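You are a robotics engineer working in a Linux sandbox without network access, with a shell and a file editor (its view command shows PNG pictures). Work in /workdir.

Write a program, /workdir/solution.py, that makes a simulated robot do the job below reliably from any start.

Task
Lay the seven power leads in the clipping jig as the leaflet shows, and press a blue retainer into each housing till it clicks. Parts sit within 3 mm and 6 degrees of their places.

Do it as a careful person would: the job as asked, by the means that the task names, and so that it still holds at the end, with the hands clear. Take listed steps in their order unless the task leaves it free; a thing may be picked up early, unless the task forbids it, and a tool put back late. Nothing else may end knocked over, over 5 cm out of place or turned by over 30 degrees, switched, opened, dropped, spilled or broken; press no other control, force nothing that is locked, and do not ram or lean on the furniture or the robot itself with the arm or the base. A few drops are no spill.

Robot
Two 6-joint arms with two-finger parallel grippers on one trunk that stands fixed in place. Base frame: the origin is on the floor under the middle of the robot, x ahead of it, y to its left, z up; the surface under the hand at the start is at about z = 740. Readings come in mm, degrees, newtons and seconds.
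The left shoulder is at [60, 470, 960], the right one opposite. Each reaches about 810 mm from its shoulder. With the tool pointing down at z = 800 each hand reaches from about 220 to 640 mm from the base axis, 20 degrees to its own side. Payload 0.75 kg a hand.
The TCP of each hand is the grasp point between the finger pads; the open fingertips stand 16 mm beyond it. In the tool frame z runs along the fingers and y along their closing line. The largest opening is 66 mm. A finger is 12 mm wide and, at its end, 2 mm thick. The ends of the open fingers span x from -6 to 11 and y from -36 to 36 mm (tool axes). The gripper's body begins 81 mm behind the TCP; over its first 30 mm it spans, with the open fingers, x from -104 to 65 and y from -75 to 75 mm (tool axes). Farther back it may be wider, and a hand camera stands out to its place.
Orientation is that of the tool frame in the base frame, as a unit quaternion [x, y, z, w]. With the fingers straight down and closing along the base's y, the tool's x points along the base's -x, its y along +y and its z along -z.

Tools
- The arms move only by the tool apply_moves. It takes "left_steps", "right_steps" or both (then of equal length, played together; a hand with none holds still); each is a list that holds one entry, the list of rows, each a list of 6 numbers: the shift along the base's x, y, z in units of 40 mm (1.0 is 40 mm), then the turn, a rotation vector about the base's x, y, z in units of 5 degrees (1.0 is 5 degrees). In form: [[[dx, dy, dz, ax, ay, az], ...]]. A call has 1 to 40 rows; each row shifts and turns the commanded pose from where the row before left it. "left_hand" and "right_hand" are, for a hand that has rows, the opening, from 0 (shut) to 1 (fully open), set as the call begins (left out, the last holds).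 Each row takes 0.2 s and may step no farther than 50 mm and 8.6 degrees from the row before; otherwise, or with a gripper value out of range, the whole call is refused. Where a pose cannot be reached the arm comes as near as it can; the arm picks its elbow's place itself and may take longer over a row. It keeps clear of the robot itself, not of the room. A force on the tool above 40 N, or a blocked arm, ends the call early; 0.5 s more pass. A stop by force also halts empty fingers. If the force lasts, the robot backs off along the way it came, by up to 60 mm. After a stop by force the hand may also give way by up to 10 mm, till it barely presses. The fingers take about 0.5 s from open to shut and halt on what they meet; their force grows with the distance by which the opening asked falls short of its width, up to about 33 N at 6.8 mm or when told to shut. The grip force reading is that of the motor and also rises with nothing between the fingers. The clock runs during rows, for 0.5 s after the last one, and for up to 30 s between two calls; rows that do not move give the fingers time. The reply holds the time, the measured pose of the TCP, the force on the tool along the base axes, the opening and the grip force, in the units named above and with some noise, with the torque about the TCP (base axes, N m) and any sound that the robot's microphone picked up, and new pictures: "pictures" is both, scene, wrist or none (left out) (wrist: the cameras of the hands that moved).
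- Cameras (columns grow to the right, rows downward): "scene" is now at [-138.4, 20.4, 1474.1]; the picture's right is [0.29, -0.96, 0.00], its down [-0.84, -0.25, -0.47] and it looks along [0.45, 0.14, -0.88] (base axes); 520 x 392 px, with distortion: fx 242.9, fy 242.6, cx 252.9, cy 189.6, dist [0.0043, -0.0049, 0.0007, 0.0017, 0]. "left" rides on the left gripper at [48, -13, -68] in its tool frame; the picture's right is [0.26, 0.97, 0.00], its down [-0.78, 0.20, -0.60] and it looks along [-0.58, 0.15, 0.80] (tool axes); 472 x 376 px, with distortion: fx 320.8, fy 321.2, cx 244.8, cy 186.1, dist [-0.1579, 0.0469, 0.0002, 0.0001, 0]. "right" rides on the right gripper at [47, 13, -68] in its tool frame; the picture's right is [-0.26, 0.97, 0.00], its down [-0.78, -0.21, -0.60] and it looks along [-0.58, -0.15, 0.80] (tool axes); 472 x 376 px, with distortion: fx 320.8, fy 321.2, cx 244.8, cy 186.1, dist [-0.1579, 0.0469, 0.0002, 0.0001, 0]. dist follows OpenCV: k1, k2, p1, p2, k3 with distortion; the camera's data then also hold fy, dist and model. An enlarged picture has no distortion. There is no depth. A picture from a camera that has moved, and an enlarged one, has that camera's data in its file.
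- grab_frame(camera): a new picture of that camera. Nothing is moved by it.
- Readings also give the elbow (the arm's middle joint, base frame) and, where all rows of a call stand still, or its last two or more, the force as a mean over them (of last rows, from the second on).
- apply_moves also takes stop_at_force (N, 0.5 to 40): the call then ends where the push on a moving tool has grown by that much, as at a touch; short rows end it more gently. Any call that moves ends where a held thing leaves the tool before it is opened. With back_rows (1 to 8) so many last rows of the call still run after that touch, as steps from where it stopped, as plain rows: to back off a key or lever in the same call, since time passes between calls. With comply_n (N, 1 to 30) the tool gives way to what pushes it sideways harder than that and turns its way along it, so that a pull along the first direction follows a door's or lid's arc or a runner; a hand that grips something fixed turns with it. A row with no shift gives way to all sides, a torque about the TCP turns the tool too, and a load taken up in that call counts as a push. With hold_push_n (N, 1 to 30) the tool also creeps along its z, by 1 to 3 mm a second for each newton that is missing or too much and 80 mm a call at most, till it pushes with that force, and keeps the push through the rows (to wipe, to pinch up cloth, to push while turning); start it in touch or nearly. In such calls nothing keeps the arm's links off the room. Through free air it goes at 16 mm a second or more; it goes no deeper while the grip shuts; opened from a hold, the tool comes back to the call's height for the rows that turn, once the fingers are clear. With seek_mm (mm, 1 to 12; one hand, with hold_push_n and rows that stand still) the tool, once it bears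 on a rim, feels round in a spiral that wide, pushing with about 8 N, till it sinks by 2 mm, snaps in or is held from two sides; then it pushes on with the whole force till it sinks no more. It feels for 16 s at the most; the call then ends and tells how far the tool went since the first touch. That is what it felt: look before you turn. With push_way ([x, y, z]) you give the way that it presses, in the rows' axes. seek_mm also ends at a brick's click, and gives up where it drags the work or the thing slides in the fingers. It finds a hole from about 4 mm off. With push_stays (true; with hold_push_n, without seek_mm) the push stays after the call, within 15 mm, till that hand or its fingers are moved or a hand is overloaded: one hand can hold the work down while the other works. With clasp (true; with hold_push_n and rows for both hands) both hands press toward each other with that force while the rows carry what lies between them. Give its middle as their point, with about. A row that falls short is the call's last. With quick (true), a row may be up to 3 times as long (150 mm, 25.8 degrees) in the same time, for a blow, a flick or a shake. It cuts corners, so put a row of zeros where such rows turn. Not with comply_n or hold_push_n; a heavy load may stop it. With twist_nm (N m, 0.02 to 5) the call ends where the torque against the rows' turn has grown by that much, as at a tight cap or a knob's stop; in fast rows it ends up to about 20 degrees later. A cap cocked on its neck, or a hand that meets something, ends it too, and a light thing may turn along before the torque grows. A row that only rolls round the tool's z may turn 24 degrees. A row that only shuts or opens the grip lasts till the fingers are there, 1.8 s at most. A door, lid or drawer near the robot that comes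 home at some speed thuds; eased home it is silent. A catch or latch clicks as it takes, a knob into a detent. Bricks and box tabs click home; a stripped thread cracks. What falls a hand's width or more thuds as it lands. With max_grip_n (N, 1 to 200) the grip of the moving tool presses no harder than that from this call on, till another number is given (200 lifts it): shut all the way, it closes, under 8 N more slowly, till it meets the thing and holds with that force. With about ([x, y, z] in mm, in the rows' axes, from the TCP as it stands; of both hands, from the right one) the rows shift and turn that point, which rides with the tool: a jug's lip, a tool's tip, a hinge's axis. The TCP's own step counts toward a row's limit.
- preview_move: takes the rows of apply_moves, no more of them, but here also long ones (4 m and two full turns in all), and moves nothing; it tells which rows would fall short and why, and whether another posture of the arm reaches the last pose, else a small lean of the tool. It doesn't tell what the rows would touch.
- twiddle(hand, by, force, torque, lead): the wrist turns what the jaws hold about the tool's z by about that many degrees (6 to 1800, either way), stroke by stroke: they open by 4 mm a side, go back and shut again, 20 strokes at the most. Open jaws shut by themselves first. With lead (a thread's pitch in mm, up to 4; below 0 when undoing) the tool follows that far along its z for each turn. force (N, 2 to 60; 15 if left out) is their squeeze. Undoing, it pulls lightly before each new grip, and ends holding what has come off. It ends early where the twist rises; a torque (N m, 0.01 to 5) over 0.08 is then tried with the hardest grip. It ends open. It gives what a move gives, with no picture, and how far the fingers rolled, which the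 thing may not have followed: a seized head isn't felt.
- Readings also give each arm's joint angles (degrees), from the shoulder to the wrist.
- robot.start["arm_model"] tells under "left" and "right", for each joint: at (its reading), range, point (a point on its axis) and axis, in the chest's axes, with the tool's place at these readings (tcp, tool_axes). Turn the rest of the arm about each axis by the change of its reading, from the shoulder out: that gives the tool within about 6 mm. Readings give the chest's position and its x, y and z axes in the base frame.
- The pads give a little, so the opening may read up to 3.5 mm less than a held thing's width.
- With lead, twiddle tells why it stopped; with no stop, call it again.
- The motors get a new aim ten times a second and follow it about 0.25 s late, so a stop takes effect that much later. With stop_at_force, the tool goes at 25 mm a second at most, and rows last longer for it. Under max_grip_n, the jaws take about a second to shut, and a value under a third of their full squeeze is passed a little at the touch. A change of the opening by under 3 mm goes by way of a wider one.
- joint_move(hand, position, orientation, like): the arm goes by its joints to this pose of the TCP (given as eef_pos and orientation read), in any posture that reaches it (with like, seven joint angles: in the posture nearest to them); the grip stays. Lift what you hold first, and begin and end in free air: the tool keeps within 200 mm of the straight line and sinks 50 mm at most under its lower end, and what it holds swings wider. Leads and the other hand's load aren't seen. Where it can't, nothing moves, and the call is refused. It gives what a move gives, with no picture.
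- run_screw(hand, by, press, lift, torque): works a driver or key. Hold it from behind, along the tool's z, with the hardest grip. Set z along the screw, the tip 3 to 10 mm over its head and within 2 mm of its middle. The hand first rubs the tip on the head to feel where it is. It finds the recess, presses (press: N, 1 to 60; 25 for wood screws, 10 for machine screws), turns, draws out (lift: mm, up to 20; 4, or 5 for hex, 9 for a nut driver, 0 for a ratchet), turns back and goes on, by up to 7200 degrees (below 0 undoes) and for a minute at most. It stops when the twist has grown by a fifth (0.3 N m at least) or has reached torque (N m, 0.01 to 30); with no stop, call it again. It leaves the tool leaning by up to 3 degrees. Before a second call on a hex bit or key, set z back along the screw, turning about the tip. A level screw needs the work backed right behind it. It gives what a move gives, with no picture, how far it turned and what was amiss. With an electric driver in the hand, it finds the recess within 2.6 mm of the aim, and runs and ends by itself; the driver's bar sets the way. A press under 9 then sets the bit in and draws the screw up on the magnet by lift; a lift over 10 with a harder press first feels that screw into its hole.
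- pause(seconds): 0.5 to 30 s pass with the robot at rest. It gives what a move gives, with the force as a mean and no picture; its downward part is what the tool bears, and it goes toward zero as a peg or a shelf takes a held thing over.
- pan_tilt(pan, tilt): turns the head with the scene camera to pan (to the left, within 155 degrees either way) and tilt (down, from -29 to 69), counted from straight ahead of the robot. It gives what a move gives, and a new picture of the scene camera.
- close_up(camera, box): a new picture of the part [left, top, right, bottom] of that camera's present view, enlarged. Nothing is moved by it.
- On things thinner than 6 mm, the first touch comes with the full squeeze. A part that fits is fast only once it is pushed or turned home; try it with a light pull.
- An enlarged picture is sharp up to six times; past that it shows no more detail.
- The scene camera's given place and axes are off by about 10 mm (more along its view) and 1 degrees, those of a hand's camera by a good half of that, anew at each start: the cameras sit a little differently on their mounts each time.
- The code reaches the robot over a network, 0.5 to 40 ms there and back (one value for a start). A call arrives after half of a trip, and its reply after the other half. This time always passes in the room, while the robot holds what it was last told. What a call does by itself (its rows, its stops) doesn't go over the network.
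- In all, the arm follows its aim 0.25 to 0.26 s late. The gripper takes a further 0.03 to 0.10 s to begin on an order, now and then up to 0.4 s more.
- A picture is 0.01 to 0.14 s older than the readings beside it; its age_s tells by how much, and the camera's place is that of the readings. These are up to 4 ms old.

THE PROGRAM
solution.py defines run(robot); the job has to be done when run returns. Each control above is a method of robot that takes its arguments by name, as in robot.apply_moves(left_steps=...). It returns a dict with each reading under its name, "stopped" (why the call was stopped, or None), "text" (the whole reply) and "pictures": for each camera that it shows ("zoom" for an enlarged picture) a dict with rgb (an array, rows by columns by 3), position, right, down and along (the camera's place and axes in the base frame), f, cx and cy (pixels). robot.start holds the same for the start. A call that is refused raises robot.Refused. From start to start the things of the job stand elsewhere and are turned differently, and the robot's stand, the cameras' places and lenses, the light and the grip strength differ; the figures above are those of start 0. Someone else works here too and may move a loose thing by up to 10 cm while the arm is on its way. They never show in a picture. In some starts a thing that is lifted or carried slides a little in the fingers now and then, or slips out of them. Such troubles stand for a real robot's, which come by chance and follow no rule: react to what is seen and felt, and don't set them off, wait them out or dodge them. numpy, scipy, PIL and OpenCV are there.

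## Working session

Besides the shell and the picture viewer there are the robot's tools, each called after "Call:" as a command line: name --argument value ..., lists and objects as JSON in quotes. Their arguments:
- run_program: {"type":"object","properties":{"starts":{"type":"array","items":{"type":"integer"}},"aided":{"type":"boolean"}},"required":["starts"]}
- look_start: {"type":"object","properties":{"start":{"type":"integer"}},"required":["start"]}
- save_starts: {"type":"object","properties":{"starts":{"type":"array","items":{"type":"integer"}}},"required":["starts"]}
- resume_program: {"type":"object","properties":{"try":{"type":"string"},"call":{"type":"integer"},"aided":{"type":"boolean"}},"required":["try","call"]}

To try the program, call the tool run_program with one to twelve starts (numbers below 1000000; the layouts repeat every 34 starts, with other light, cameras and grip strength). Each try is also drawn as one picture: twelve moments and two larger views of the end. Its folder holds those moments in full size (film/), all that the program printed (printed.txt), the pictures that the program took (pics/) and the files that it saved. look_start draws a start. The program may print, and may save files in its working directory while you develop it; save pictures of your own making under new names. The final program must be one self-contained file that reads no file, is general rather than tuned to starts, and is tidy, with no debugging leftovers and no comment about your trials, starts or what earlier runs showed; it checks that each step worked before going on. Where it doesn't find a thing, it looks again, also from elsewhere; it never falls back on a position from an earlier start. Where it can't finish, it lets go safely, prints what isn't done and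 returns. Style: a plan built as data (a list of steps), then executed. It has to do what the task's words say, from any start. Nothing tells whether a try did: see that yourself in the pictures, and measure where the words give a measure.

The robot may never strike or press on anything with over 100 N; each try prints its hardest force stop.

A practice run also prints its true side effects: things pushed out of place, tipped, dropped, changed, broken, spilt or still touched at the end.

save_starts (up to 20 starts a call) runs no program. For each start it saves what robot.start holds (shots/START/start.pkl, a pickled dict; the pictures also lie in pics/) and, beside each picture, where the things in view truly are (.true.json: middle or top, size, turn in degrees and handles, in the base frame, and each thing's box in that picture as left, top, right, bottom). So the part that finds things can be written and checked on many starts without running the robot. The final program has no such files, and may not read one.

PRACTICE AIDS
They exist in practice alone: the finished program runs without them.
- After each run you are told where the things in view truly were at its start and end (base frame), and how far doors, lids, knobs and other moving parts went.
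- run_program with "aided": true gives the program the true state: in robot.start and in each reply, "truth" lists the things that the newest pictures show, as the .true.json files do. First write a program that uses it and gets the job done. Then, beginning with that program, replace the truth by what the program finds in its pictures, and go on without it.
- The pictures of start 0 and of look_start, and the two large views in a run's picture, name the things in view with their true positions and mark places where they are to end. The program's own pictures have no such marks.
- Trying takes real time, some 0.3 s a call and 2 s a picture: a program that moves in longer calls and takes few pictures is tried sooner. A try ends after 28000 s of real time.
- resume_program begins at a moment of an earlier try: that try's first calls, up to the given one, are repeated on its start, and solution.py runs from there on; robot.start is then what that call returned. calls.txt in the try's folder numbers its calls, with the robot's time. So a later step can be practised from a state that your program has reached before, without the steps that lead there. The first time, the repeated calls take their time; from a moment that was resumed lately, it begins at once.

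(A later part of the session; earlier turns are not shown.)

```bash
cd /workdir; ls; ls dev runs; wc -l dev/*.py
```

```text
dev
pics
runs
shots
solution.py
start0
dev:
calfing.py
calshape.py
e1.py
e2.py
kin.py
lib0.py
mont.py
shapes.py
top.py
vis.py

runs:
002_start0
003_start0
004_start0
005_start0
006_start0
007_start0
008_start10
008_start14
008_start17
008_start5
008_start7
008_start8
009_start5
010_start5
   43 dev/calfing.py
   44 dev/calshape.py
   16 dev/e1.py
   18 dev/e2.py
   35 dev/kin.py
   45 dev/lib0.py
   11 dev/mont.py
   43 dev/shapes.py
   32 dev/top.py
  190 dev/vis.py
  477 total
```

```bash
cd /workdir; cat dev/vis.py
```

```text
import numpy as np, cv2
from scipy.spatial import ConvexHull
from scipy.spatial.transform import Rotation as Rot

def frame(R=None,p=(0,0,0)):
    T=np.eye(4)
    if R is not None: T[:3,:3]=R.as_matrix() if isinstance(R,Rot) else R
    T[:3,3]=p
    return T
def inv(T):
    return frame(T[:3,:3].T,-T[:3,:3].T@T[:3,3])
def carry(T,P):
    return np.asarray(P,float)@T[:3,:3].T+T[:3,3]
def step(v):
    return frame(Rot.from_rotvec(v[3:],degrees=True),v[:3])
def twist(T):
    return np.r_[T[:3,3],Rot.from_matrix(T[:3,:3]).as_rotvec(degrees=True)]

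def box(x,y,z):
    return np.array([(a,b,c) for a in x for b in y for c in z],float)

class Solid:
    def __init__(s,V):
        s.V=V=np.asarray(V,float)
        eq=ConvexHull(V).equations
        _,k=np.unique(np.round(eq,4)+0.0,axis=0,return_index=True)
        s.planes=eq[np.sort(k)]
        on=np.abs(V@s.planes[:,:3].T+s.planes[:,3])<1e-3
        s.edges=[(i,j) for i in range(len(V)) for j in range(i) if (on[i]&on[j]).sum()>=2]

class Model:
    def __init__(s,parts,piece=3.0,mute=()):
        s.solids=[Solid(V) for V in parts]
        n=max(len(b.planes) for b in s.solids)
        s.planes=np.array([np.vstack([b.planes,np.tile([0,0,0,-1.],(n-len(b.planes),1))]) for b in s.solids])
        A,B,ix=[],[],[]
        for k,b in enumerate(s.solids):
            if k in mute: continue
            for i,j in b.edges:
                p,q=b.V[i],b.V[j];L=np.linalg.norm(q-p)
                if L<1.4: continue
                m=max(1,int(round((L-0.8)/piece)))
                t=np.linspace(0.4/L,1-0.4/L,m+1)
                for a,c in zip(t[:-1],t[1:]):
                    A.append(p+a*(q-p));B.append(p+c*(q-p));ix.append((k,i,j,a,c))
        A,B=np.array(A),np.array(B)
        d=(B-A)/np.linalg.norm(B-A,axis=1)[:,None]
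        u=np.cross(d,[0.31,0.52,0.79]);u/=np.linalg.norm(u,axis=1)[:,None];v=np.cross(d,u)
        fill=0
        for a in np.arange(72)*np.pi/36:
            fill=fill+s.inside((A+B)/2+0.03*(np.cos(a)*u+np.sin(a)*v))
        keep=(np.abs(fill-36)>2)&(fill<70)
        _,first=np.unique(np.round((A+B)/2,2),axis=0,return_index=True)
        keep&=np.isin(np.arange(len(A)),first)
        s.A,s.B=A[keep],B[keep];s.ix=[i for i,k in zip(ix,keep) if k]
    def inside(s,P):
        return ((s.planes[...,:3]@P.T+s.planes[...,3:])<1e-9).all(1).any(0)
    def hides(s,P,eye,grow=-0.02):
        a=s.planes[...,:3]@P.T+s.planes[...,3:]-grow*(np.abs(s.planes[...,:3]).sum(-1,keepdims=True)>0)
        b=s.planes[...,:3]@(eye-P).T
        with np.errstate(divide='ignore',invalid='ignore'):
            t=-a/b
        lo=np.where(b<0,t,0).max(1).clip(0)
        hi=np.where(b>0,t,np.where((b==0)&(a>0),-1,1)).min(1).clip(None,1)
        return (hi>lo).any(0)

class View:
    def __init__(s,c):
        s.rgb=c['rgb'];s.f=np.array([c['f'],c.get('fy',c['f'])]);s.c=np.array([c['cx'],c['cy']])
        s.dist=np.array(c.get('dist',np.zeros(5)),float)
        s.T=frame(Rot.from_matrix(np.array([c['right'],c['down'],c['along']]).T),c['position'])
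        s.size=np.array(s.rgb.shape[1::-1])
        s.soft=cv2.GaussianBlur(s.rgb.astype(np.float32),(0,0),0.7)
    def pixel(s,P):
        z=np.maximum(P[...,2],1e-3);x=P[...,0]/z;y=P[...,1]/z
        k1,k2,p1,p2,k3=s.dist;r2=np.minimum(x*x+y*y,3);g=1+r2*(k1+r2*(k2+r2*k3))
        return np.stack([x*g+2*p1*x*y+p2*(r2+2*x*x),y*g+p1*(r2+2*y*y)+2*p2*x*y],-1)*s.f+s.c
    def ray(s,uv):
        K=np.array([[s.f[0],0,s.c[0]],[0,s.f[1],s.c[1]],[0,0,1]])
        n=cv2.undistortPoints(np.asarray(uv,float).reshape(-1,1,2),K,s.dist).reshape(-1,2)
        return np.c_[n,np.ones(len(n))]
    def ground(s,uv,z,T=None):
        T=s.T if T is None else T
        d=s.ray(uv)@T[:3,:3].T
        return T[:3,3]+d*((z-T[2,3])/d[:,2])[:,None]
    def holds(s,uv,m=3):
        return ((uv>m)&(uv<s.size-1-m)).all(-1)

def visible(view,model,T,blockers=()):
    a,b=carry(T,model.A),carry(T,model.B)
    ua,ub=view.pixel(a),view.pixel(b)
    k=np.flatnonzero(view.holds(ua)&view.holds(ub)&(a[:,2]>10)&(np.linalg.norm(ua-ub,axis=1)>1.5))
    eye=inv(T)[:3,3]
    for P in (model.A,model.B):
        k=k[~model.hides(P[k],eye)]
    for other,To,grow in blockers:
        for P in (a,b):
            k=k[~other.hides(carry(inv(To),P[k]),inv(To)[:3,3],grow)]
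    return k

def profiles(view,ua,ub,reach):
    d=ub-ua;n=np.c_[-d[:,1],d[:,0]]/np.linalg.norm(d,axis=1)[:,None]
    off=np.arange(-reach-1,reach+1.01,0.5)
    pts=ua[:,None,None]+np.linspace(0.05,0.95,7)[None,:,None,None]*d[:,None,None]+off[None,None,:,None]*n[:,None,None]
    pts=pts.reshape(-1,len(off),2).astype(np.float32)
    val=cv2.remap(view.soft,pts[...,0],pts[...,1],cv2.INTER_LINEAR,borderMode=cv2.BORDER_REPLICATE).reshape(len(ua),7,len(off),3).mean(1)
    g=np.linalg.norm(val[:,2:]-val[:,:-2],axis=2)/(val.mean((1,2))[:,None]+30)
    return n,off[1:-1],g

def match(view,ua,ub,reach,floor=0.012):
    n,off,g=profiles(view,ua,ub,reach)
    c=g[:,1:-1];peak=(c>=g[:,:-2])&(c>g[:,2:])&(c>floor)
    score=np.where(peak,c/(c+0.05)*np.exp(-(off[1:-1]/reach)**2),0)
    j=score.argmax(1);i=np.arange(len(j))
    l,m,r=g[i,j],g[i,j+1],g[i,j+2]
    d=off[j+1]+0.5*0.5*(l-r)/np.minimum(l-2*m+r,-1e-9)
    w=np.where(score[i,j]>0,m/(m+0.05),0)
    return n,np.where(w>0,d,0),w

def fit(view,model,T,sigma,reaches=(10,6,4,3,2,2),blockers=(),prior=None):
    prior=T if prior is None else prior
    info=np.diag(1/np.asarray(sigma,float)**2)
    for reach in reaches:
        k=visible(view,model,T,blockers)
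        if len(k)<6: return T,0,0,None
        ua,ub=view.pixel(carry(T,model.A[k])),view.pixel(carry(T,model.B[k]))
        n,d,w=match(view,ua,ub,reach)
        M=(model.A[k]+model.B[k])/2
        u0=view.pixel(carry(T,M))
        J=np.stack([((view.pixel(carry(T@step(e*0.01),M))-u0)*n).sum(1)/0.01 for e in np.eye(6)],1)
        e=twist(inv(prior)@T);x=np.zeros(6)
        for c in (1.0,0.7,0.5,0.4,0.35,0.35):
            s=max(0.6,c*reach*0.8)
            ww=w/(1+((d-J@x)/s)**2)**2/max(1,reach/3)**2
            H=J.T@(J*ww[:,None])+info
            x=np.linalg.solve(H,J.T@(ww*d)-info@e)
        T=T@step(x)
    r=d-J@x
    good=(w>0)&(np.abs(r)<1.2)
    return T,good.mean(),len(k),dict(k=k,n=n,target=u0+n*d[:,None],w=w,r=r,cov=np.linalg.inv(H))

def draw(view,items,sc=2,gamma=0.7,blockers=()):
    im=((view.rgb[...,::-1]/255.)**gamma*255).astype(np.uint8)
    im=cv2.resize(im,None,fx=sc,fy=sc,interpolation=cv2.INTER_CUBIC)
    for (model,T),col in zip(items,[(0,0,255),(0,255,0),(255,0,255),(0,255,255)]*9):
        k=visible(view,model,T,blockers)
        for a,b in zip(view.pixel(carry(T,model.A[k])),view.pixel(carry(T,model.B[k]))):
            f=lambda u:tuple(np.round(((u+0.5)*sc-0.5)*16).astype(int).tolist())
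            cv2.line(im,f(a),f(b),col,1,cv2.LINE_AA,4)
    return im
def load(f):
    import json
    c=json.load(open(f+'.json'));c['rgb']=cv2.imread(f+'.png')[...,::-1].copy();return View(c)

def edge_maps(view,spread):
    g=cv2.GaussianBlur(view.soft,(0,0),0.6+spread/8)
    gx,gy=cv2.Sobel(g,cv2.CV_32F,1,0)/8,cv2.Sobel(g,cv2.CV_32F,0,1)/8
    level=cv2.GaussianBlur(g.mean(2),(0,0),6)+30
    xx,xy,yy=(gx*gx).sum(2),(gx*gy).sum(2),(gy*gy).sum(2)
    size=np.sqrt(xx+yy)/level;size=size/(size+0.03)
    ang=0.5*np.arctan2(2*xy,xx-yy)
    maps=[]
    for a in np.arange(12)*np.pi/12:
        m=(size*np.cos(ang-a)**8).astype(np.float32)
        m=cv2.GaussianBlur(cv2.dilate(m,cv2.getStructuringElement(cv2.MORPH_ELLIPSE,(int(spread)|1,)*2)),(0,0),spread/2)
        maps.append(m)
    return np.array(maps)

def search(view,model,T,sigma,blockers=(),spreads=(9,5,3,2),count=3000,about=(0,0,0),seed=0):
    rng=np.random.default_rng(seed)
    k=visible(view,model,T,blockers)
    if len(k)<6: return T,0
    k=k[np.linspace(0,len(k)-1,min(len(k),140)).astype(int)]
    M=(model.A[k]+model.B[k])/2-about
    d=view.pixel(carry(T,model.B[k]))-view.pixel(carry(T,model.A[k]))
    way=np.round(np.arctan2(d[:,0],-d[:,1])/np.pi*12).astype(int)%12
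    C=T@frame(None,about);sigma=np.asarray(sigma,float)
    X=rng.normal(size=(count*2,6))*sigma;X[0]=0
    for spread in spreads:
        maps=edge_maps(view,spread)
        for _ in range(3):
            R=C[:3,:3]@Rot.from_rotvec(X[:,3:],degrees=True).as_matrix()
            P=(M@R.transpose(0,2,1)+carry(C,X[:,:3])[:,None]).astype(np.float32)
            uv=np.rint(view.pixel(P)).astype(int)
            ok=view.holds(uv,0);uv*=ok[...,None]
            score=np.where(ok,maps[way,uv[...,1],uv[...,0]],maps.mean()).mean(1)-0.002*((X/sigma)**2).sum(1)
            top=np.argsort(-score)[:count//50];best,value=X[top[0]],score[top[0]]
            E=X[top];a,b,c=rng.integers(len(E),size=(3,count))
            X=np.vstack([E,E[a]+rng.uniform(0,0.8,(count,1))*(E[b]-E[c])+rng.normal(size=(count,6))*sigma*0.01*spread])
    return C@step(best)@frame(None,-np.asarray(about,float)),value
```

```bash
cd /workdir; cat dev/shapes.py dev/kin.py dev/e2.py; cat runs/009_start5/solution.py | sed -n '/^class Arm/,$p'
```

```text
from vis import *
def prism(section,axis,lo,hi):
    return np.array([np.insert(np.array(p,float),axis,t) for t in (lo,hi) for p in section])
JIG=dict(pitch=42,a=11.5,at=13.7,o=16.2,h=9,hc=5,L=39,hx=40.,hxt=41.5,hxo=44,hh=6,hhc=3,hi=8.5,ho=16.2,bt=8,bh=16,bw=142.5,pw=147,pf=175,pb=8,ph=6)
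def jig_parts(p,plate=True):
    P=[]
    for i in range(-3,4):
        for s in(-1,1):
            y=lambda v:i*p['pitch']+s*v
            P.append(prism([(y(p['a']),0),(y(p['o']),0),(y(p['o']),p['h']),(y(p['at']),p['h']),(y(p['a']),p['hc'])],0,-p['L'],0))
            P.append(prism([(-p['hx'],0),(-p['hxo'],0),(-p['hxo'],p['hh']),(-p['hxt'],p['hh']),(-p['hx'],p['hhc'])],1,y(p['hi']),y(p['ho'])))
    P.append(box((0,p['bt']),(-p['bw'],p['bw']),(0,p['bh'])))
    P.append(box((-p['pf'],p['pb']),(-p['pw'],p['pw']),(-p['ph'],0)))
    return P
HOU=dict(w=11,h=18,l1=14,nw=10,nh=17,nz=0.0,L=38,cw=8.5,c0=7.5,c1=15.5,lw=4.6,l0=5,le=11.5,lh=20.5,aw=3.4,ae=34,ah=19)
def hou_parts(p):
    w,h=p['w'],p['h']
    return [box((0,p['l1']),(-w,w),(0,p['c0'])),box((0,p['l1']),(-w,w),(p['c1'],h)),
      box((0,p['l1']),(-w,-p['cw']),(p['c0'],p['c1'])),box((0,p['l1']),(p['cw'],w),(p['c0'],p['c1'])),
      box((p['l1'],p['L']),(-p['nw'],p['nw']),(p['nz'],p['nh'])),
      box((p['l0'],p['le']),(-p['lw'],p['lw']),(h,p['lh'])),box((p['le'],p['ae']),(-p['aw'],p['aw']),(p['nh'],p['ah']))]
RET=dict(w=10,h=4,l=8.5,L=12.5,ph=3.2,po=8.2,pi=4.3,pm=1.9,tip=2,tc=1.0)
def ret_parts(p):
    P=[box((-p['l'],0),(-p['w'],p['w']),(-p['h'],p['h']))]
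    for a,b in((-p['po'],-p['pi']),(-p['pm'],p['pm']),(p['pi'],p['po'])):
        c=p['tc']
        P.append(np.vstack([box((0,p['L']-p['tip']),(a,b),(-p['ph'],p['ph'])),box((p['L'],),(a+c,b-c),(c-p['ph'],p['ph']-c))]))
    return P
JIG={'a': 11.35, 'at': 13.15, 'o': 16.0, 'h': 7.33, 'hc': 4.83, 'L': 37.0, 'hx': 37.0, 'hxt': 38.6, 'hxo': 41.0, 'hh': 4.3, 'hhc': 2.22, 'hi': 8.6, 'ho': 16.0, 'bh': 14.5, 'pitch': 40.0, 'bt': 7.3, 'bw': 136.9, 'pw': 140.5, 'pf': 169.5, 'pb': 8.1, 'ph': 5.7}
HOU={'w': 11.0, 'h': 16.6, 'l1': 14.0, 'nw': 10.0, 'nh': 16.6, 'nz': 0, 'L': 36.0, 'cw': 8.5, 'c0': 5.7, 'c1': 14.9, 'lw': 4.75, 'l0': 6.5, 'le': 11.6, 'lh': 20.3, 'aw': 3.3, 'ae': 31.7, 'ah': 18.7}
RET=dict(w=10,h=3.9,l=9,L=12,ph=4,po=8,pi=4.6,pm=1.55,tip=1.3,tc=1.0)
def finger_parts(w):
    return [np.array([(x,s*(w/2-0.26+y),z) for x,y,z in
      [(4.84,0,16),(-4.84,0,16),(4.84,1.46,16),(-4.84,1.46,16),(-30.6,7,-56),(-30.6,33,-56),(19.4,33,-56),(30.6,7,-56)]]) for s in(-1,1)]
class Fingers(Model):
    def __init__(s,w):
        Model.__init__(s,finger_parts(w),piece=30)
        A,B=[],[]
        for g in(-1,1):
            q=lambda x,y,z:np.array([x,g*(w/2-0.26+y),z])
            for a,b,n,t0,t1 in((q(4.84,0,16),q(-4.84,0,16),4,.1,.9),(q(-4.84,0,16),q(-17.7,3.53,-20),9,.05,1),(q(4.84,1.46,16),q(12.12,17.21,-20),7,.05,.75)):
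                P=a+np.linspace(t0,t1,n+1)[:,None]*(b-a);A+=list(P[:-1]);B+=list(P[1:])
        s.A,s.B=np.array(A),np.array(B)
UPPER=np.array([60.,0,300]);FORE=300.;HAND=199.75
SHOULDER={'left':np.array([60.,470,960]),'right':np.array([60.,-470,960])}
def turn(axis,deg):
    return frame(Rot.from_euler(axis,deg,degrees=True))
def shift(*p):
    return frame(None,p)
FLANGE=frame(np.array([[0,0,1.],[0,1,0],[-1,0,0]]),(HAND,0,0))
def links(side,q):
    out=[shift(*SHOULDER[side])@turn('z',q[0])]
    out.append(out[-1]@turn('y',q[1]))
    out.append(out[-1]@shift(*UPPER)@turn('y',q[2]-90))
    out.append(out[-1]@shift(FORE,0,0)@turn('x',q[3]))
    out.append(out[-1]@turn('y',q[4]))
    out.append(out[-1]@turn('x',q[5]))
    return out
def forward(side,q):
    return links(side,q)[-1]@FLANGE
def backward(side,T):
    W=T@inv(FLANGE);d=W[:3,3]-SHOULDER[side]
    L1=np.linalg.norm(UPPER);r=np.hypot(d[0],d[1]);D=np.linalg.norm(d);knee=np.degrees(np.arctan2(UPPER[0],UPPER[2]))
    ac=lambda c:np.degrees(np.arccos(np.clip(c,-1,1)))
    q0=np.degrees(np.arctan2(d[1],d[0]))
    q1=np.degrees(np.arctan2(r,d[2]))-ac((L1*L1+D*D-FORE*FORE)/(2*L1*D))-knee
    q2=180-ac((L1*L1+FORE*FORE-D*D)/(2*L1*FORE))+knee
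    R=(turn('z',q0)@turn('y',q1+q2-90))[:3,:3].T@W[:3,:3]
    return np.r_[q0,q1,q2,Rot.from_matrix(R).as_euler('XYX',degrees=True)]
def tool(r,h): return frame(Rot.from_quat(r[h+'_orientation']),r[h+'_eef_pos'])
def motor_angles(side,r):
    told=np.delete(r[side+'_joint angles'],2)*(np.array([-1,1,1,-1,1,-1]) if side=='left' else 1)
    T=tool(r,side);elbow=np.array(r[side+'_elbow'])
    def miss(q):
        L=links(side,q);e=twist(inv(T)@L[-1]@FLANGE)
        return np.r_[e[:3]/0.08,e[3:]/0.05,(q-told)/0.04,(L[2][:3,3]-elbow)/0.08]
    e=miss(told);J=np.stack([(miss(told+d*0.01)-e)/0.01 for d in np.eye(6)],1)
    return told-np.linalg.lstsq(J,e,rcond=None)[0]
import pickle
DOWN=Rot.from_quat([0,1,0,0])
def ori(yaw=0,pitch=0,roll=0):
    return Rot.from_euler('z',yaw,degrees=True)*Rot.from_euler('x',roll,degrees=True)*Rot.from_euler('y',-pitch,degrees=True)*DOWN
class Dev:
    def __init__(s,robot):
        s.r=robot; s.last=robot.start; s.log=[]
        s.cmd={h:tool(s.last,h) for h in('left','right')}
    def go(s,h,T,hold=2,tag='',step=30,**kw):
        C=s.cmd[h];d=T[:3,3]-C[:3,3];rv=Rot.from_matrix(T[:3,:3]@C[:3,:3].T).as_rotvec(degrees=True)
        n=int(max(1,np.ceil(np.linalg.norm(d)/step),np.ceil(np.linalg.norm(rv)/6)))
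        rows=[list(d/n/40)+list(rv/n/5)]*n+[[0]*6]*hold
        r=s.last=s.r.apply_moves(**{h+'_steps':[rows]},**kw);s.cmd[h]=T
        if r['stopped']: print(r['stopped']); s.cmd[h]=tool(r,h)
        for k in r:
            if 'reach' in k: print(k,r[k])
        s.log.append((tag,h,T,r));return r
    def save(s): pickle.dump(s.log,open('log.pkl','wb'))
class Arm:
    def __init__(s,robot,side):
        s.robot,s.side=robot,side;s.log=[]
        s.lag=np.array([[-.2,.25],[0.0,1.7],[-.15,.95],[-.25,.25],[-.25,.25],[-.25,.25]])
    def sync(s,T):
        s.r=s.robot.joint_move(hand=s.side,position=T[:3,3].tolist(),orientation=Rot.from_matrix(T[:3,:3]).as_quat().tolist());s.aim=T
    def q(s): return backward(s.side,tool(s.r,s.side))
    def move(s,T,pace=25,hold=1,tag='',tol=0.04):
        q0=s.q();A=forward(s.side,q0);d=np.linalg.norm(T[:3,3]-A[:3,3]);ang=np.linalg.norm(twist(inv(A)@T)[3:])
        n=int(np.ceil(max(d/pace,ang/5,1e-3)));ts=list(np.arange(1,n+1)/n)
        if d/n>4: ts=ts[:-1]+[1-0.5/n,1-0.2/n,1-0.07/n,1]
        off=q0-backward(s.side,s.aim);at=q0.copy();way=np.full(6,-1);rows=[];aim=s.aim
        for t in ts:
            q=backward(s.side,between(A,T,t))
            go=np.abs(q-at)>tol
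            way=np.where(go,(q<at).astype(int),way);at=np.where(go,q,at)
            off=np.where(way>=0,s.lag[np.arange(6),way],off)
            C=forward(s.side,np.where(way>=0,q,q0)-off)
            rows.append(np.r_[(C[:3,3]-aim[:3,3])/40,Rot.from_matrix(C[:3,:3]@aim[:3,:3].T).as_rotvec(degrees=True)/5].tolist());aim=C
        s.r=s.robot.apply_moves(**{s.side+'_steps':[rows+[[0]*6]*hold]});s.aim=aim
        q1=s.q();err=q1-q
        for j in np.flatnonzero(way>=0):
            if d/n<=4: s.lag[j,way[j]]+=0.7*err[j]
        e=(tool(s.r,s.side)@shift(0,0,16))[:3,3]-(T@shift(0,0,16))[:3,3]
        s.log.append((tag,q0,q,q1,backward(s.side,aim),e,way));return e
def run(robot):
    rng=np.random.default_rng(0);out={}
    A={h:Arm(robot,h) for h in('left','right')}
    for h,s in(('left',1),('right',-1)): A[h].sync(frame(ori(),(330,480*s,930)))
    for h,s in(('left',1),('right',-1)):
        a=A[h]
        for i in range(8):
            while 1:
                T=frame(ori(0,rng.uniform(20,40)),(rng.uniform(430,600),s*rng.uniform(20,250),830))
                if backward(h,T)[2]>30 and backward(h,shift(0,0,20)@T)[2]>30: break
            a.move(shift(-20,0,15)@T,tag='far')
            a.move(shift(-12,0,0)@T,pace=4,tag='down')
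            for k in range(4): a.move(shift(-12,0,0)@T,tag='fix%d'%k)
            for k in range(4): a.move(shift(-9+3*k,0,0)@T,pace=1.5,tag='fwd%d'%k)
        a.move(frame(ori(),(330,480*s,930)))
        out[h]=a.log
    pickle.dump(out,open('log.pkl','wb'))
```

View /workdir/start0/pics/000_scene.png

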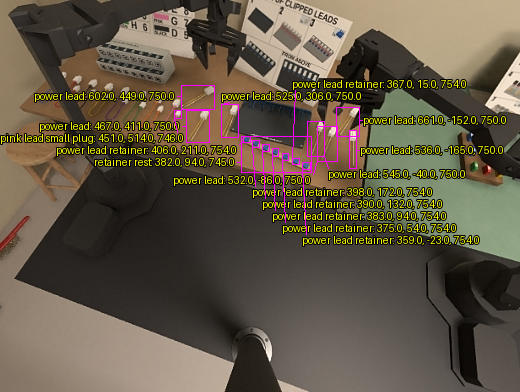

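```bash
cd /workdir; ls runs/008_start5/pics runs/007_start0/pics | head -150; cat dev/e1.py dev/calfing.py dev/top.py dev/mont.py; cat runs/008_start5/solution.py | sed -n '/^def run/,$p'; cat runs/007_start0/solution.py | sed -n '/^def run/,$p'
```

```text
runs/007_start0/pics:
000_left.json
000_left.png
000_right.json
000_right.png
000_scene.json
000_scene.png
002_left.json
002_left.png
092_left.json
092_left.png
094_left.json
094_left.png
095_left.json
095_left.png
096_left.json
096_left.png
098_left.json
098_left.png
099_left.json
099_left.png
100_left.json
100_left.png
101_left.json
101_left.png
103_left.json
103_left.png
104_left.json
104_left.png
105_left.json
105_left.png
107_left.json
107_left.png
108_left.json
108_left.png
109_left.json
109_left.png
111_left.json
111_left.png
112_left.json
112_left.png
113_left.json
113_left.png
115_left.json
115_left.png
116_left.json
116_left.png
117_left.json
117_left.png
119_left.json
119_left.png
120_left.json
120_left.png
121_left.json
121_left.png
122_left.json
122_left.png
124_left.json
124_left.png
125_left.json
125_left.png

runs/008_start5/pics:
000_left.json
000_left.png
000_right.json
000_right.png
000_scene.json
000_scene.png
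003_scene.json
003_scene.png
004_zoom.json
004_zoom.png
005_zoom.json
005_zoom.png
006_zoom.json
006_zoom.png
007_left.json
007_left.png
029_right.json
029_right.png
def run(robot):
    h='right';log=[]
    T=frame(ori(0,30),(540,-120,830))
    r=robot.joint_move(hand=h,position=T[:3,3].tolist(),orientation=Rot.from_matrix(T[:3,:3]).as_quat().tolist());aim=T
    q=backward(h,T)
    def to(qs,tag):
        nonlocal aim
        rows=[]
        for x in qs:
            C=forward(h,x)
            rows.append(np.r_[(C[:3,3]-aim[:3,3])/40,Rot.from_matrix(C[:3,:3]@aim[:3,:3].T).as_rotvec(degrees=True)/5].tolist());aim=C
        r=robot.apply_moves(right_steps=[rows]);log.append((tag,qs[-1].copy(),r))
    for j,st in((2,.2),(4,.15),(3,.15),(1,.25),(0,.1)):
        for k in [1]*10+[-1]*14:
            q[j]+=k*st;to([q],j)
    pickle.dump(log,open('log.pkl','wb'))
import sys;sys.path.insert(0,'dev')
from shapes import *
from scipy.optimize import least_squares
import pickle
np.set_printoptions(suppress=True,precision=2,linewidth=150)
log=pickle.load(open('runs/006_start0/log.pkl','rb'))
def tool(r,h): return frame(Rot.from_quat(r[h+'_orientation']),r[h+'_eef_pos'])
# generic: per finger 3D lines
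def segs(p,w):
    xf,xb,zt,xb2,yb2,xo2,yo2,y0,tt,xo1,yb1=p
    A,B=[],[]
    for s in(-1,1):
        q=lambda x,y,z:np.array([x,s*(w/2+y0+y),z])
        for a,b,n,t0,t1 in((q(xf,0,zt),q(xb,0,zt),3,.1,.9),(q(xb,yb1,zt),q(xb2,yb2,-20),10,.05,1),(q(xo1,tt,zt),q(xo2,yo2,-20),10,.05,1),(q(xf,0,zt),q(xf,tt,zt),1,.2,.8)):
            t=np.linspace(t0,t1,n+1)[:,None];P=a+t*(b-a);A+=list(P[:-1]);B+=list(P[1:])
    return np.array(A),np.array(B)
S=[(h,View(log[i]['pictures'][h]),log[i],j) for j,h in enumerate(('left','right')) for i in(2,3,4)]
x=np.r_[11.61,-1.27,-5.27,-0.44,1.88,-0.15,-9.53,2.24,2.06,0.17,0.47,-0.78, 5,-5,16,-16.7,3.3,12.6,16.2,0.2,1.5,5,0]
def TT(x,h,v,r,j): return step(np.r_[0,0,0,x[6*j+3:6*j+6]])@inv(v.T)@tool(r,h)@step(np.r_[x[6*j:6*j+3],0,0,0])
for reach in (10,8,5,3,3):
    D=[]
    for h,v,r,j in S:
        A,B=segs(x[12:],r[h+'_gripper_width']);T=TT(x,h,v,r,j)
        ua,ub=v.pixel(carry(T,A)),v.pixel(carry(T,B));n,d,w=match(v,ua,ub,reach,0.05)
        w=w*v.holds(ua)*v.holds(ub)
        D.append((n,v.pixel(carry(T,(A+B)/2))+n*d[:,None],w))
    def res(x):
        R=[]
        for (h,v,r,j),(n,t,w) in zip(S,D):
            A,B=segs(x[12:],r[h+'_gripper_width']);T=TT(x,h,v,r,j)
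            R+=list(w*((v.pixel(carry(T,(A+B)/2))-t)*n).sum(1))
        p=x[12:]
        return np.r_[R,x[:12]/np.tile([15,15,15,1,1,1],2),(p[2]-16)/.1,(p[0]+p[1])/.1,(p[9]-p[0])/.3,p[10]/.3]
    s=least_squares(res,x,loss='cauchy',f_scale=0.5);x=s.x
    print(x[:6],x[6:12],x[12:],np.median(np.abs(res(x))))
ims=[]
for (h,v,r,j),(n,t,w) in zip(S,D):
    A,B=segs(x[12:],r[h+'_gripper_width']);T=TT(x,h,v,r,j)
    im=draw(v,[],sc=1.3,gamma=0.5)
    for a,b in zip(v.pixel(carry(T,A)),v.pixel(carry(T,B))): cv2.line(im,tuple((a*1.3*16).astype(int).tolist()),tuple((b*1.3*16).astype(int).tolist()),(0,0,255),1,cv2.LINE_AA,4)
    ims.append(im)
    if r is log[2] or r is log[4]: print(((v.pixel(carry(T,(A+B)/2))-t)*n).sum(1).round(1))
cv2.imwrite('/tmp/m.png',np.vstack([np.hstack(ims[:3]),np.hstack(ims[3:])]))
import pickle,numpy as np,cv2,json,sys
def proj(c,P):
    d=np.asarray(P,float)-np.array(c['position'])
    x=d@np.array(c['right']);y=d@np.array(c['down']);z=d@np.array(c['along'])
    x=x/z;y=y/z
    if 'dist' in c:
        k1,k2,p1,p2,k3=c['dist'];r2=x*x+y*y;g=1+k1*r2+k2*r2*r2+k3*r2**3
        x,y=x*g+2*p1*x*y+p2*(r2+2*x*x),y*g+p1*(r2+2*y*y)+2*p2*x*y
    return np.stack([c['f']*x+c['cx'],c.get('fy',c['f'])*y+c['cy']],-1)
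def back(c,uv,z):
    uv=np.asarray(uv,float)
    d=((uv[...,0]-c['cx'])/c['f'])[...,None]*np.array(c['right'])+((uv[...,1]-c['cy'])/c['f'])[...,None]*np.array(c['down'])+np.array(c['along'])
    p=np.array(c['position']);return p+d*((z-p[2])/d[...,2])[...,None]
def top(c,x0,x1,y0,y1,z,res):
    X,Y=np.meshgrid(np.arange(x1,x0,-res),np.arange(y1,y0,-res),indexing='ij')
    uv=proj(c,np.stack([X,Y,np.full_like(X,z)],-1)).astype(np.float32)
    return cv2.remap(c['rgb'],uv[...,0],uv[...,1],cv2.INTER_LINEAR)
if __name__=='__main__':
    c=json.load(open('runs/002_start0/pics/002_zoom.json'))
    print(back(c,[(31,187),(365,270),(101,27),(406,96),(41,177),(359,257)],748))
    for s in range(20):
        d=pickle.load(open(f'shots/{s}/start.pkl','rb'))
        im=top(d['pictures']['scene'],200,750,-350,450,748,2.)
        g=im.astype(float).max(2); g=g/np.median(g)
        m=cv2.morphologyEx((g<0.6).astype(np.uint8),cv2.MORPH_OPEN,np.ones((41,41)))
        n,l,st,ce=cv2.connectedComponentsWithStats(m)
        out=[]
        for i in range(1,n):
            (u,v),(a,b),an=cv2.minAreaRect(np.argwhere(l==i)[:,::-1].astype(np.float32))
            if a<b: a,b,an=b,a,an-90
            if 110<a<160 and 60<b<110: out.append((round(750-2*v),round(450-2*u),round(2*a),round(2*b),round(-an,1)))
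        print(s,out)
import sys,cv2,numpy as np
out=sys.argv[1];nc=int(sys.argv[2]);sc=float(sys.argv[3]);fs=sys.argv[4:]
ims=[]
for f in fs:
    im=cv2.imread(f)
    if sc!=1: im=cv2.resize(im,None,fx=sc,fy=sc,interpolation=cv2.INTER_AREA if sc<1 else cv2.INTER_CUBIC)
    cv2.putText(im,f.split('/')[-1][:-4],(3,14),0,0.5,(0,255,255),1);ims.append(im)
H=max(i.shape[0] for i in ims);W=max(i.shape[1] for i in ims)
nr=-(-len(ims)//nc);M=np.zeros((nr*H,nc*W,3),np.uint8)
for k,i in enumerate(ims): M[k//nc*H:k//nc*H+i.shape[0],k%nc*W:k%nc*W+i.shape[1]]=i
cv2.imwrite(out,M)
def run(robot):
    d=Dev(robot)
    for h,s in(('left',1),('right',-1)):
        T=frame(ori(),(330,480*s,930))
        r=d.last=robot.joint_move(hand=h,position=T[:3,3].tolist(),orientation=ori().as_quat().tolist());d.cmd[h]=T
        d.log.append(('jm',h,T,r))
    r=robot.pan_tilt(pan=3,tilt=50);d.log.append(('scene',0,0,r));v=View(r['pictures']['scene'])
    for y in(330,70,-190):
        u=v.pixel(carry(inv(v.T),(480,y,745)))
        d.log.append(('zoom',0,0,robot.close_up(camera='scene',box=[int(u[0]-65),int(u[1]-49),int(u[0]+65),int(u[1]+49)])))
    rng=np.random.default_rng(0)
    for h,s in(('left',1),('right',-1)):
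        d.log.append(('f',h,0,robot.grab_frame(camera=h)))
        for i in range(14):
            while 1:
                T=frame(ori(rng.uniform(-25,25),rng.uniform(10,40)),(rng.uniform(330,600),s*rng.uniform(60,350),rng.uniform(830,860)))
                if backward(h,T)[2]>30: break
            d.go(h,T,tag='r')
        d.go(h,frame(ori(),(330,480*s,930)))
    d.save()
def run(robot):
    d=Dev(robot)
    d.go('right',frame(ori(),(380,-250,900)))
    d.go('left',frame(ori(),(400,380,850)),pictures='wrist',tag='f')
    B=frame(ori(0,25),(550,190,810))
    d.go('left',B,tag='s0')
    for i in range(3): d.go('left',B,tag='s0')
    p=np.zeros(3)
    for ax in range(3):
        for k in [1]*6+[-1]*12+[1]*6:
            p[ax]+=k*1.5
            d.go('left',shift(*p)@B,hold=1,tag='s%d'%(ax+1))
    rng=np.random.default_rng(0)
    for i in range(26):
        while 1:
            T=frame(ori(rng.uniform(-25,25),rng.uniform(5,40),rng.uniform(-8,8)),(rng.uniform(490,570),rng.uniform(40,270),rng.uniform(810,850)))
            if backward('left',T)[2]>30: break
        d.go('left',T,pictures='wrist',tag='r')
    d.save()
```

```bash
cd /workdir; python3 dev/mont.py /tmp/a.png 3 1 runs/008_start5/pics/00[456]_zoom.png runs/008_start14/pics/00[456]_zoom.png; python3 dev/mont.py /tmp/b.png 3 1 runs/007_start0/pics/{092,095,099,103,109,115}_left.png; cat runs/008_start5/pics/004_zoom.json; ls runs/00[2-6]*/pics | grep png | tr '\n' ' '
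```

```text
{"position": [-120.5, 4.7, 1490.5], "right": [0.0542, -0.9985, 0.0], "down": [-0.7649, -0.0415, -0.6428], "along": [0.6419, 0.0348, -0.766], "f": 955.0, "cx": 551.2, "cy": 190.5, "age_s": 0.021}000_left.png 000_right.png 000_scene.png 001_zoom.png 002_zoom.png 003_scene.png 000_left.png 000_right.png 000_scene.png 002_right.png 003_right.png 004_zoom.png 005_right.png 006_zoom.png 007_right.png 009_zoom.png 010_right.png 011_zoom.png 000_left.png 000_right.png 000_scene.png 002_left.png 003_left.png 005_zoom.png 006_left.png 007_zoom.png 008_left.png 009_zoom.png 010_left.png 012_zoom.png 013_left.png 014_zoom.png 015_left.png 016_zoom.png 017_left.png 019_zoom.png 000_left.png 000_right.png 000_scene.png 003_left.png 005_zoom.png 006_left.png 007_zoom.png 009_left.png 011_zoom.png 012_left.png 013_zoom.png 016_left.png 017_zoom.png 019_left.png 021_zoom.png 023_left.png 025_zoom.png 000_left.png 000_right.png 000_scene.png 003_left.png 003_right.png 005_left.png 005_right.png 006_left.png 006_right.png 007_left.png 007_right.png 008_zoom.png 009_zoom.png 
```

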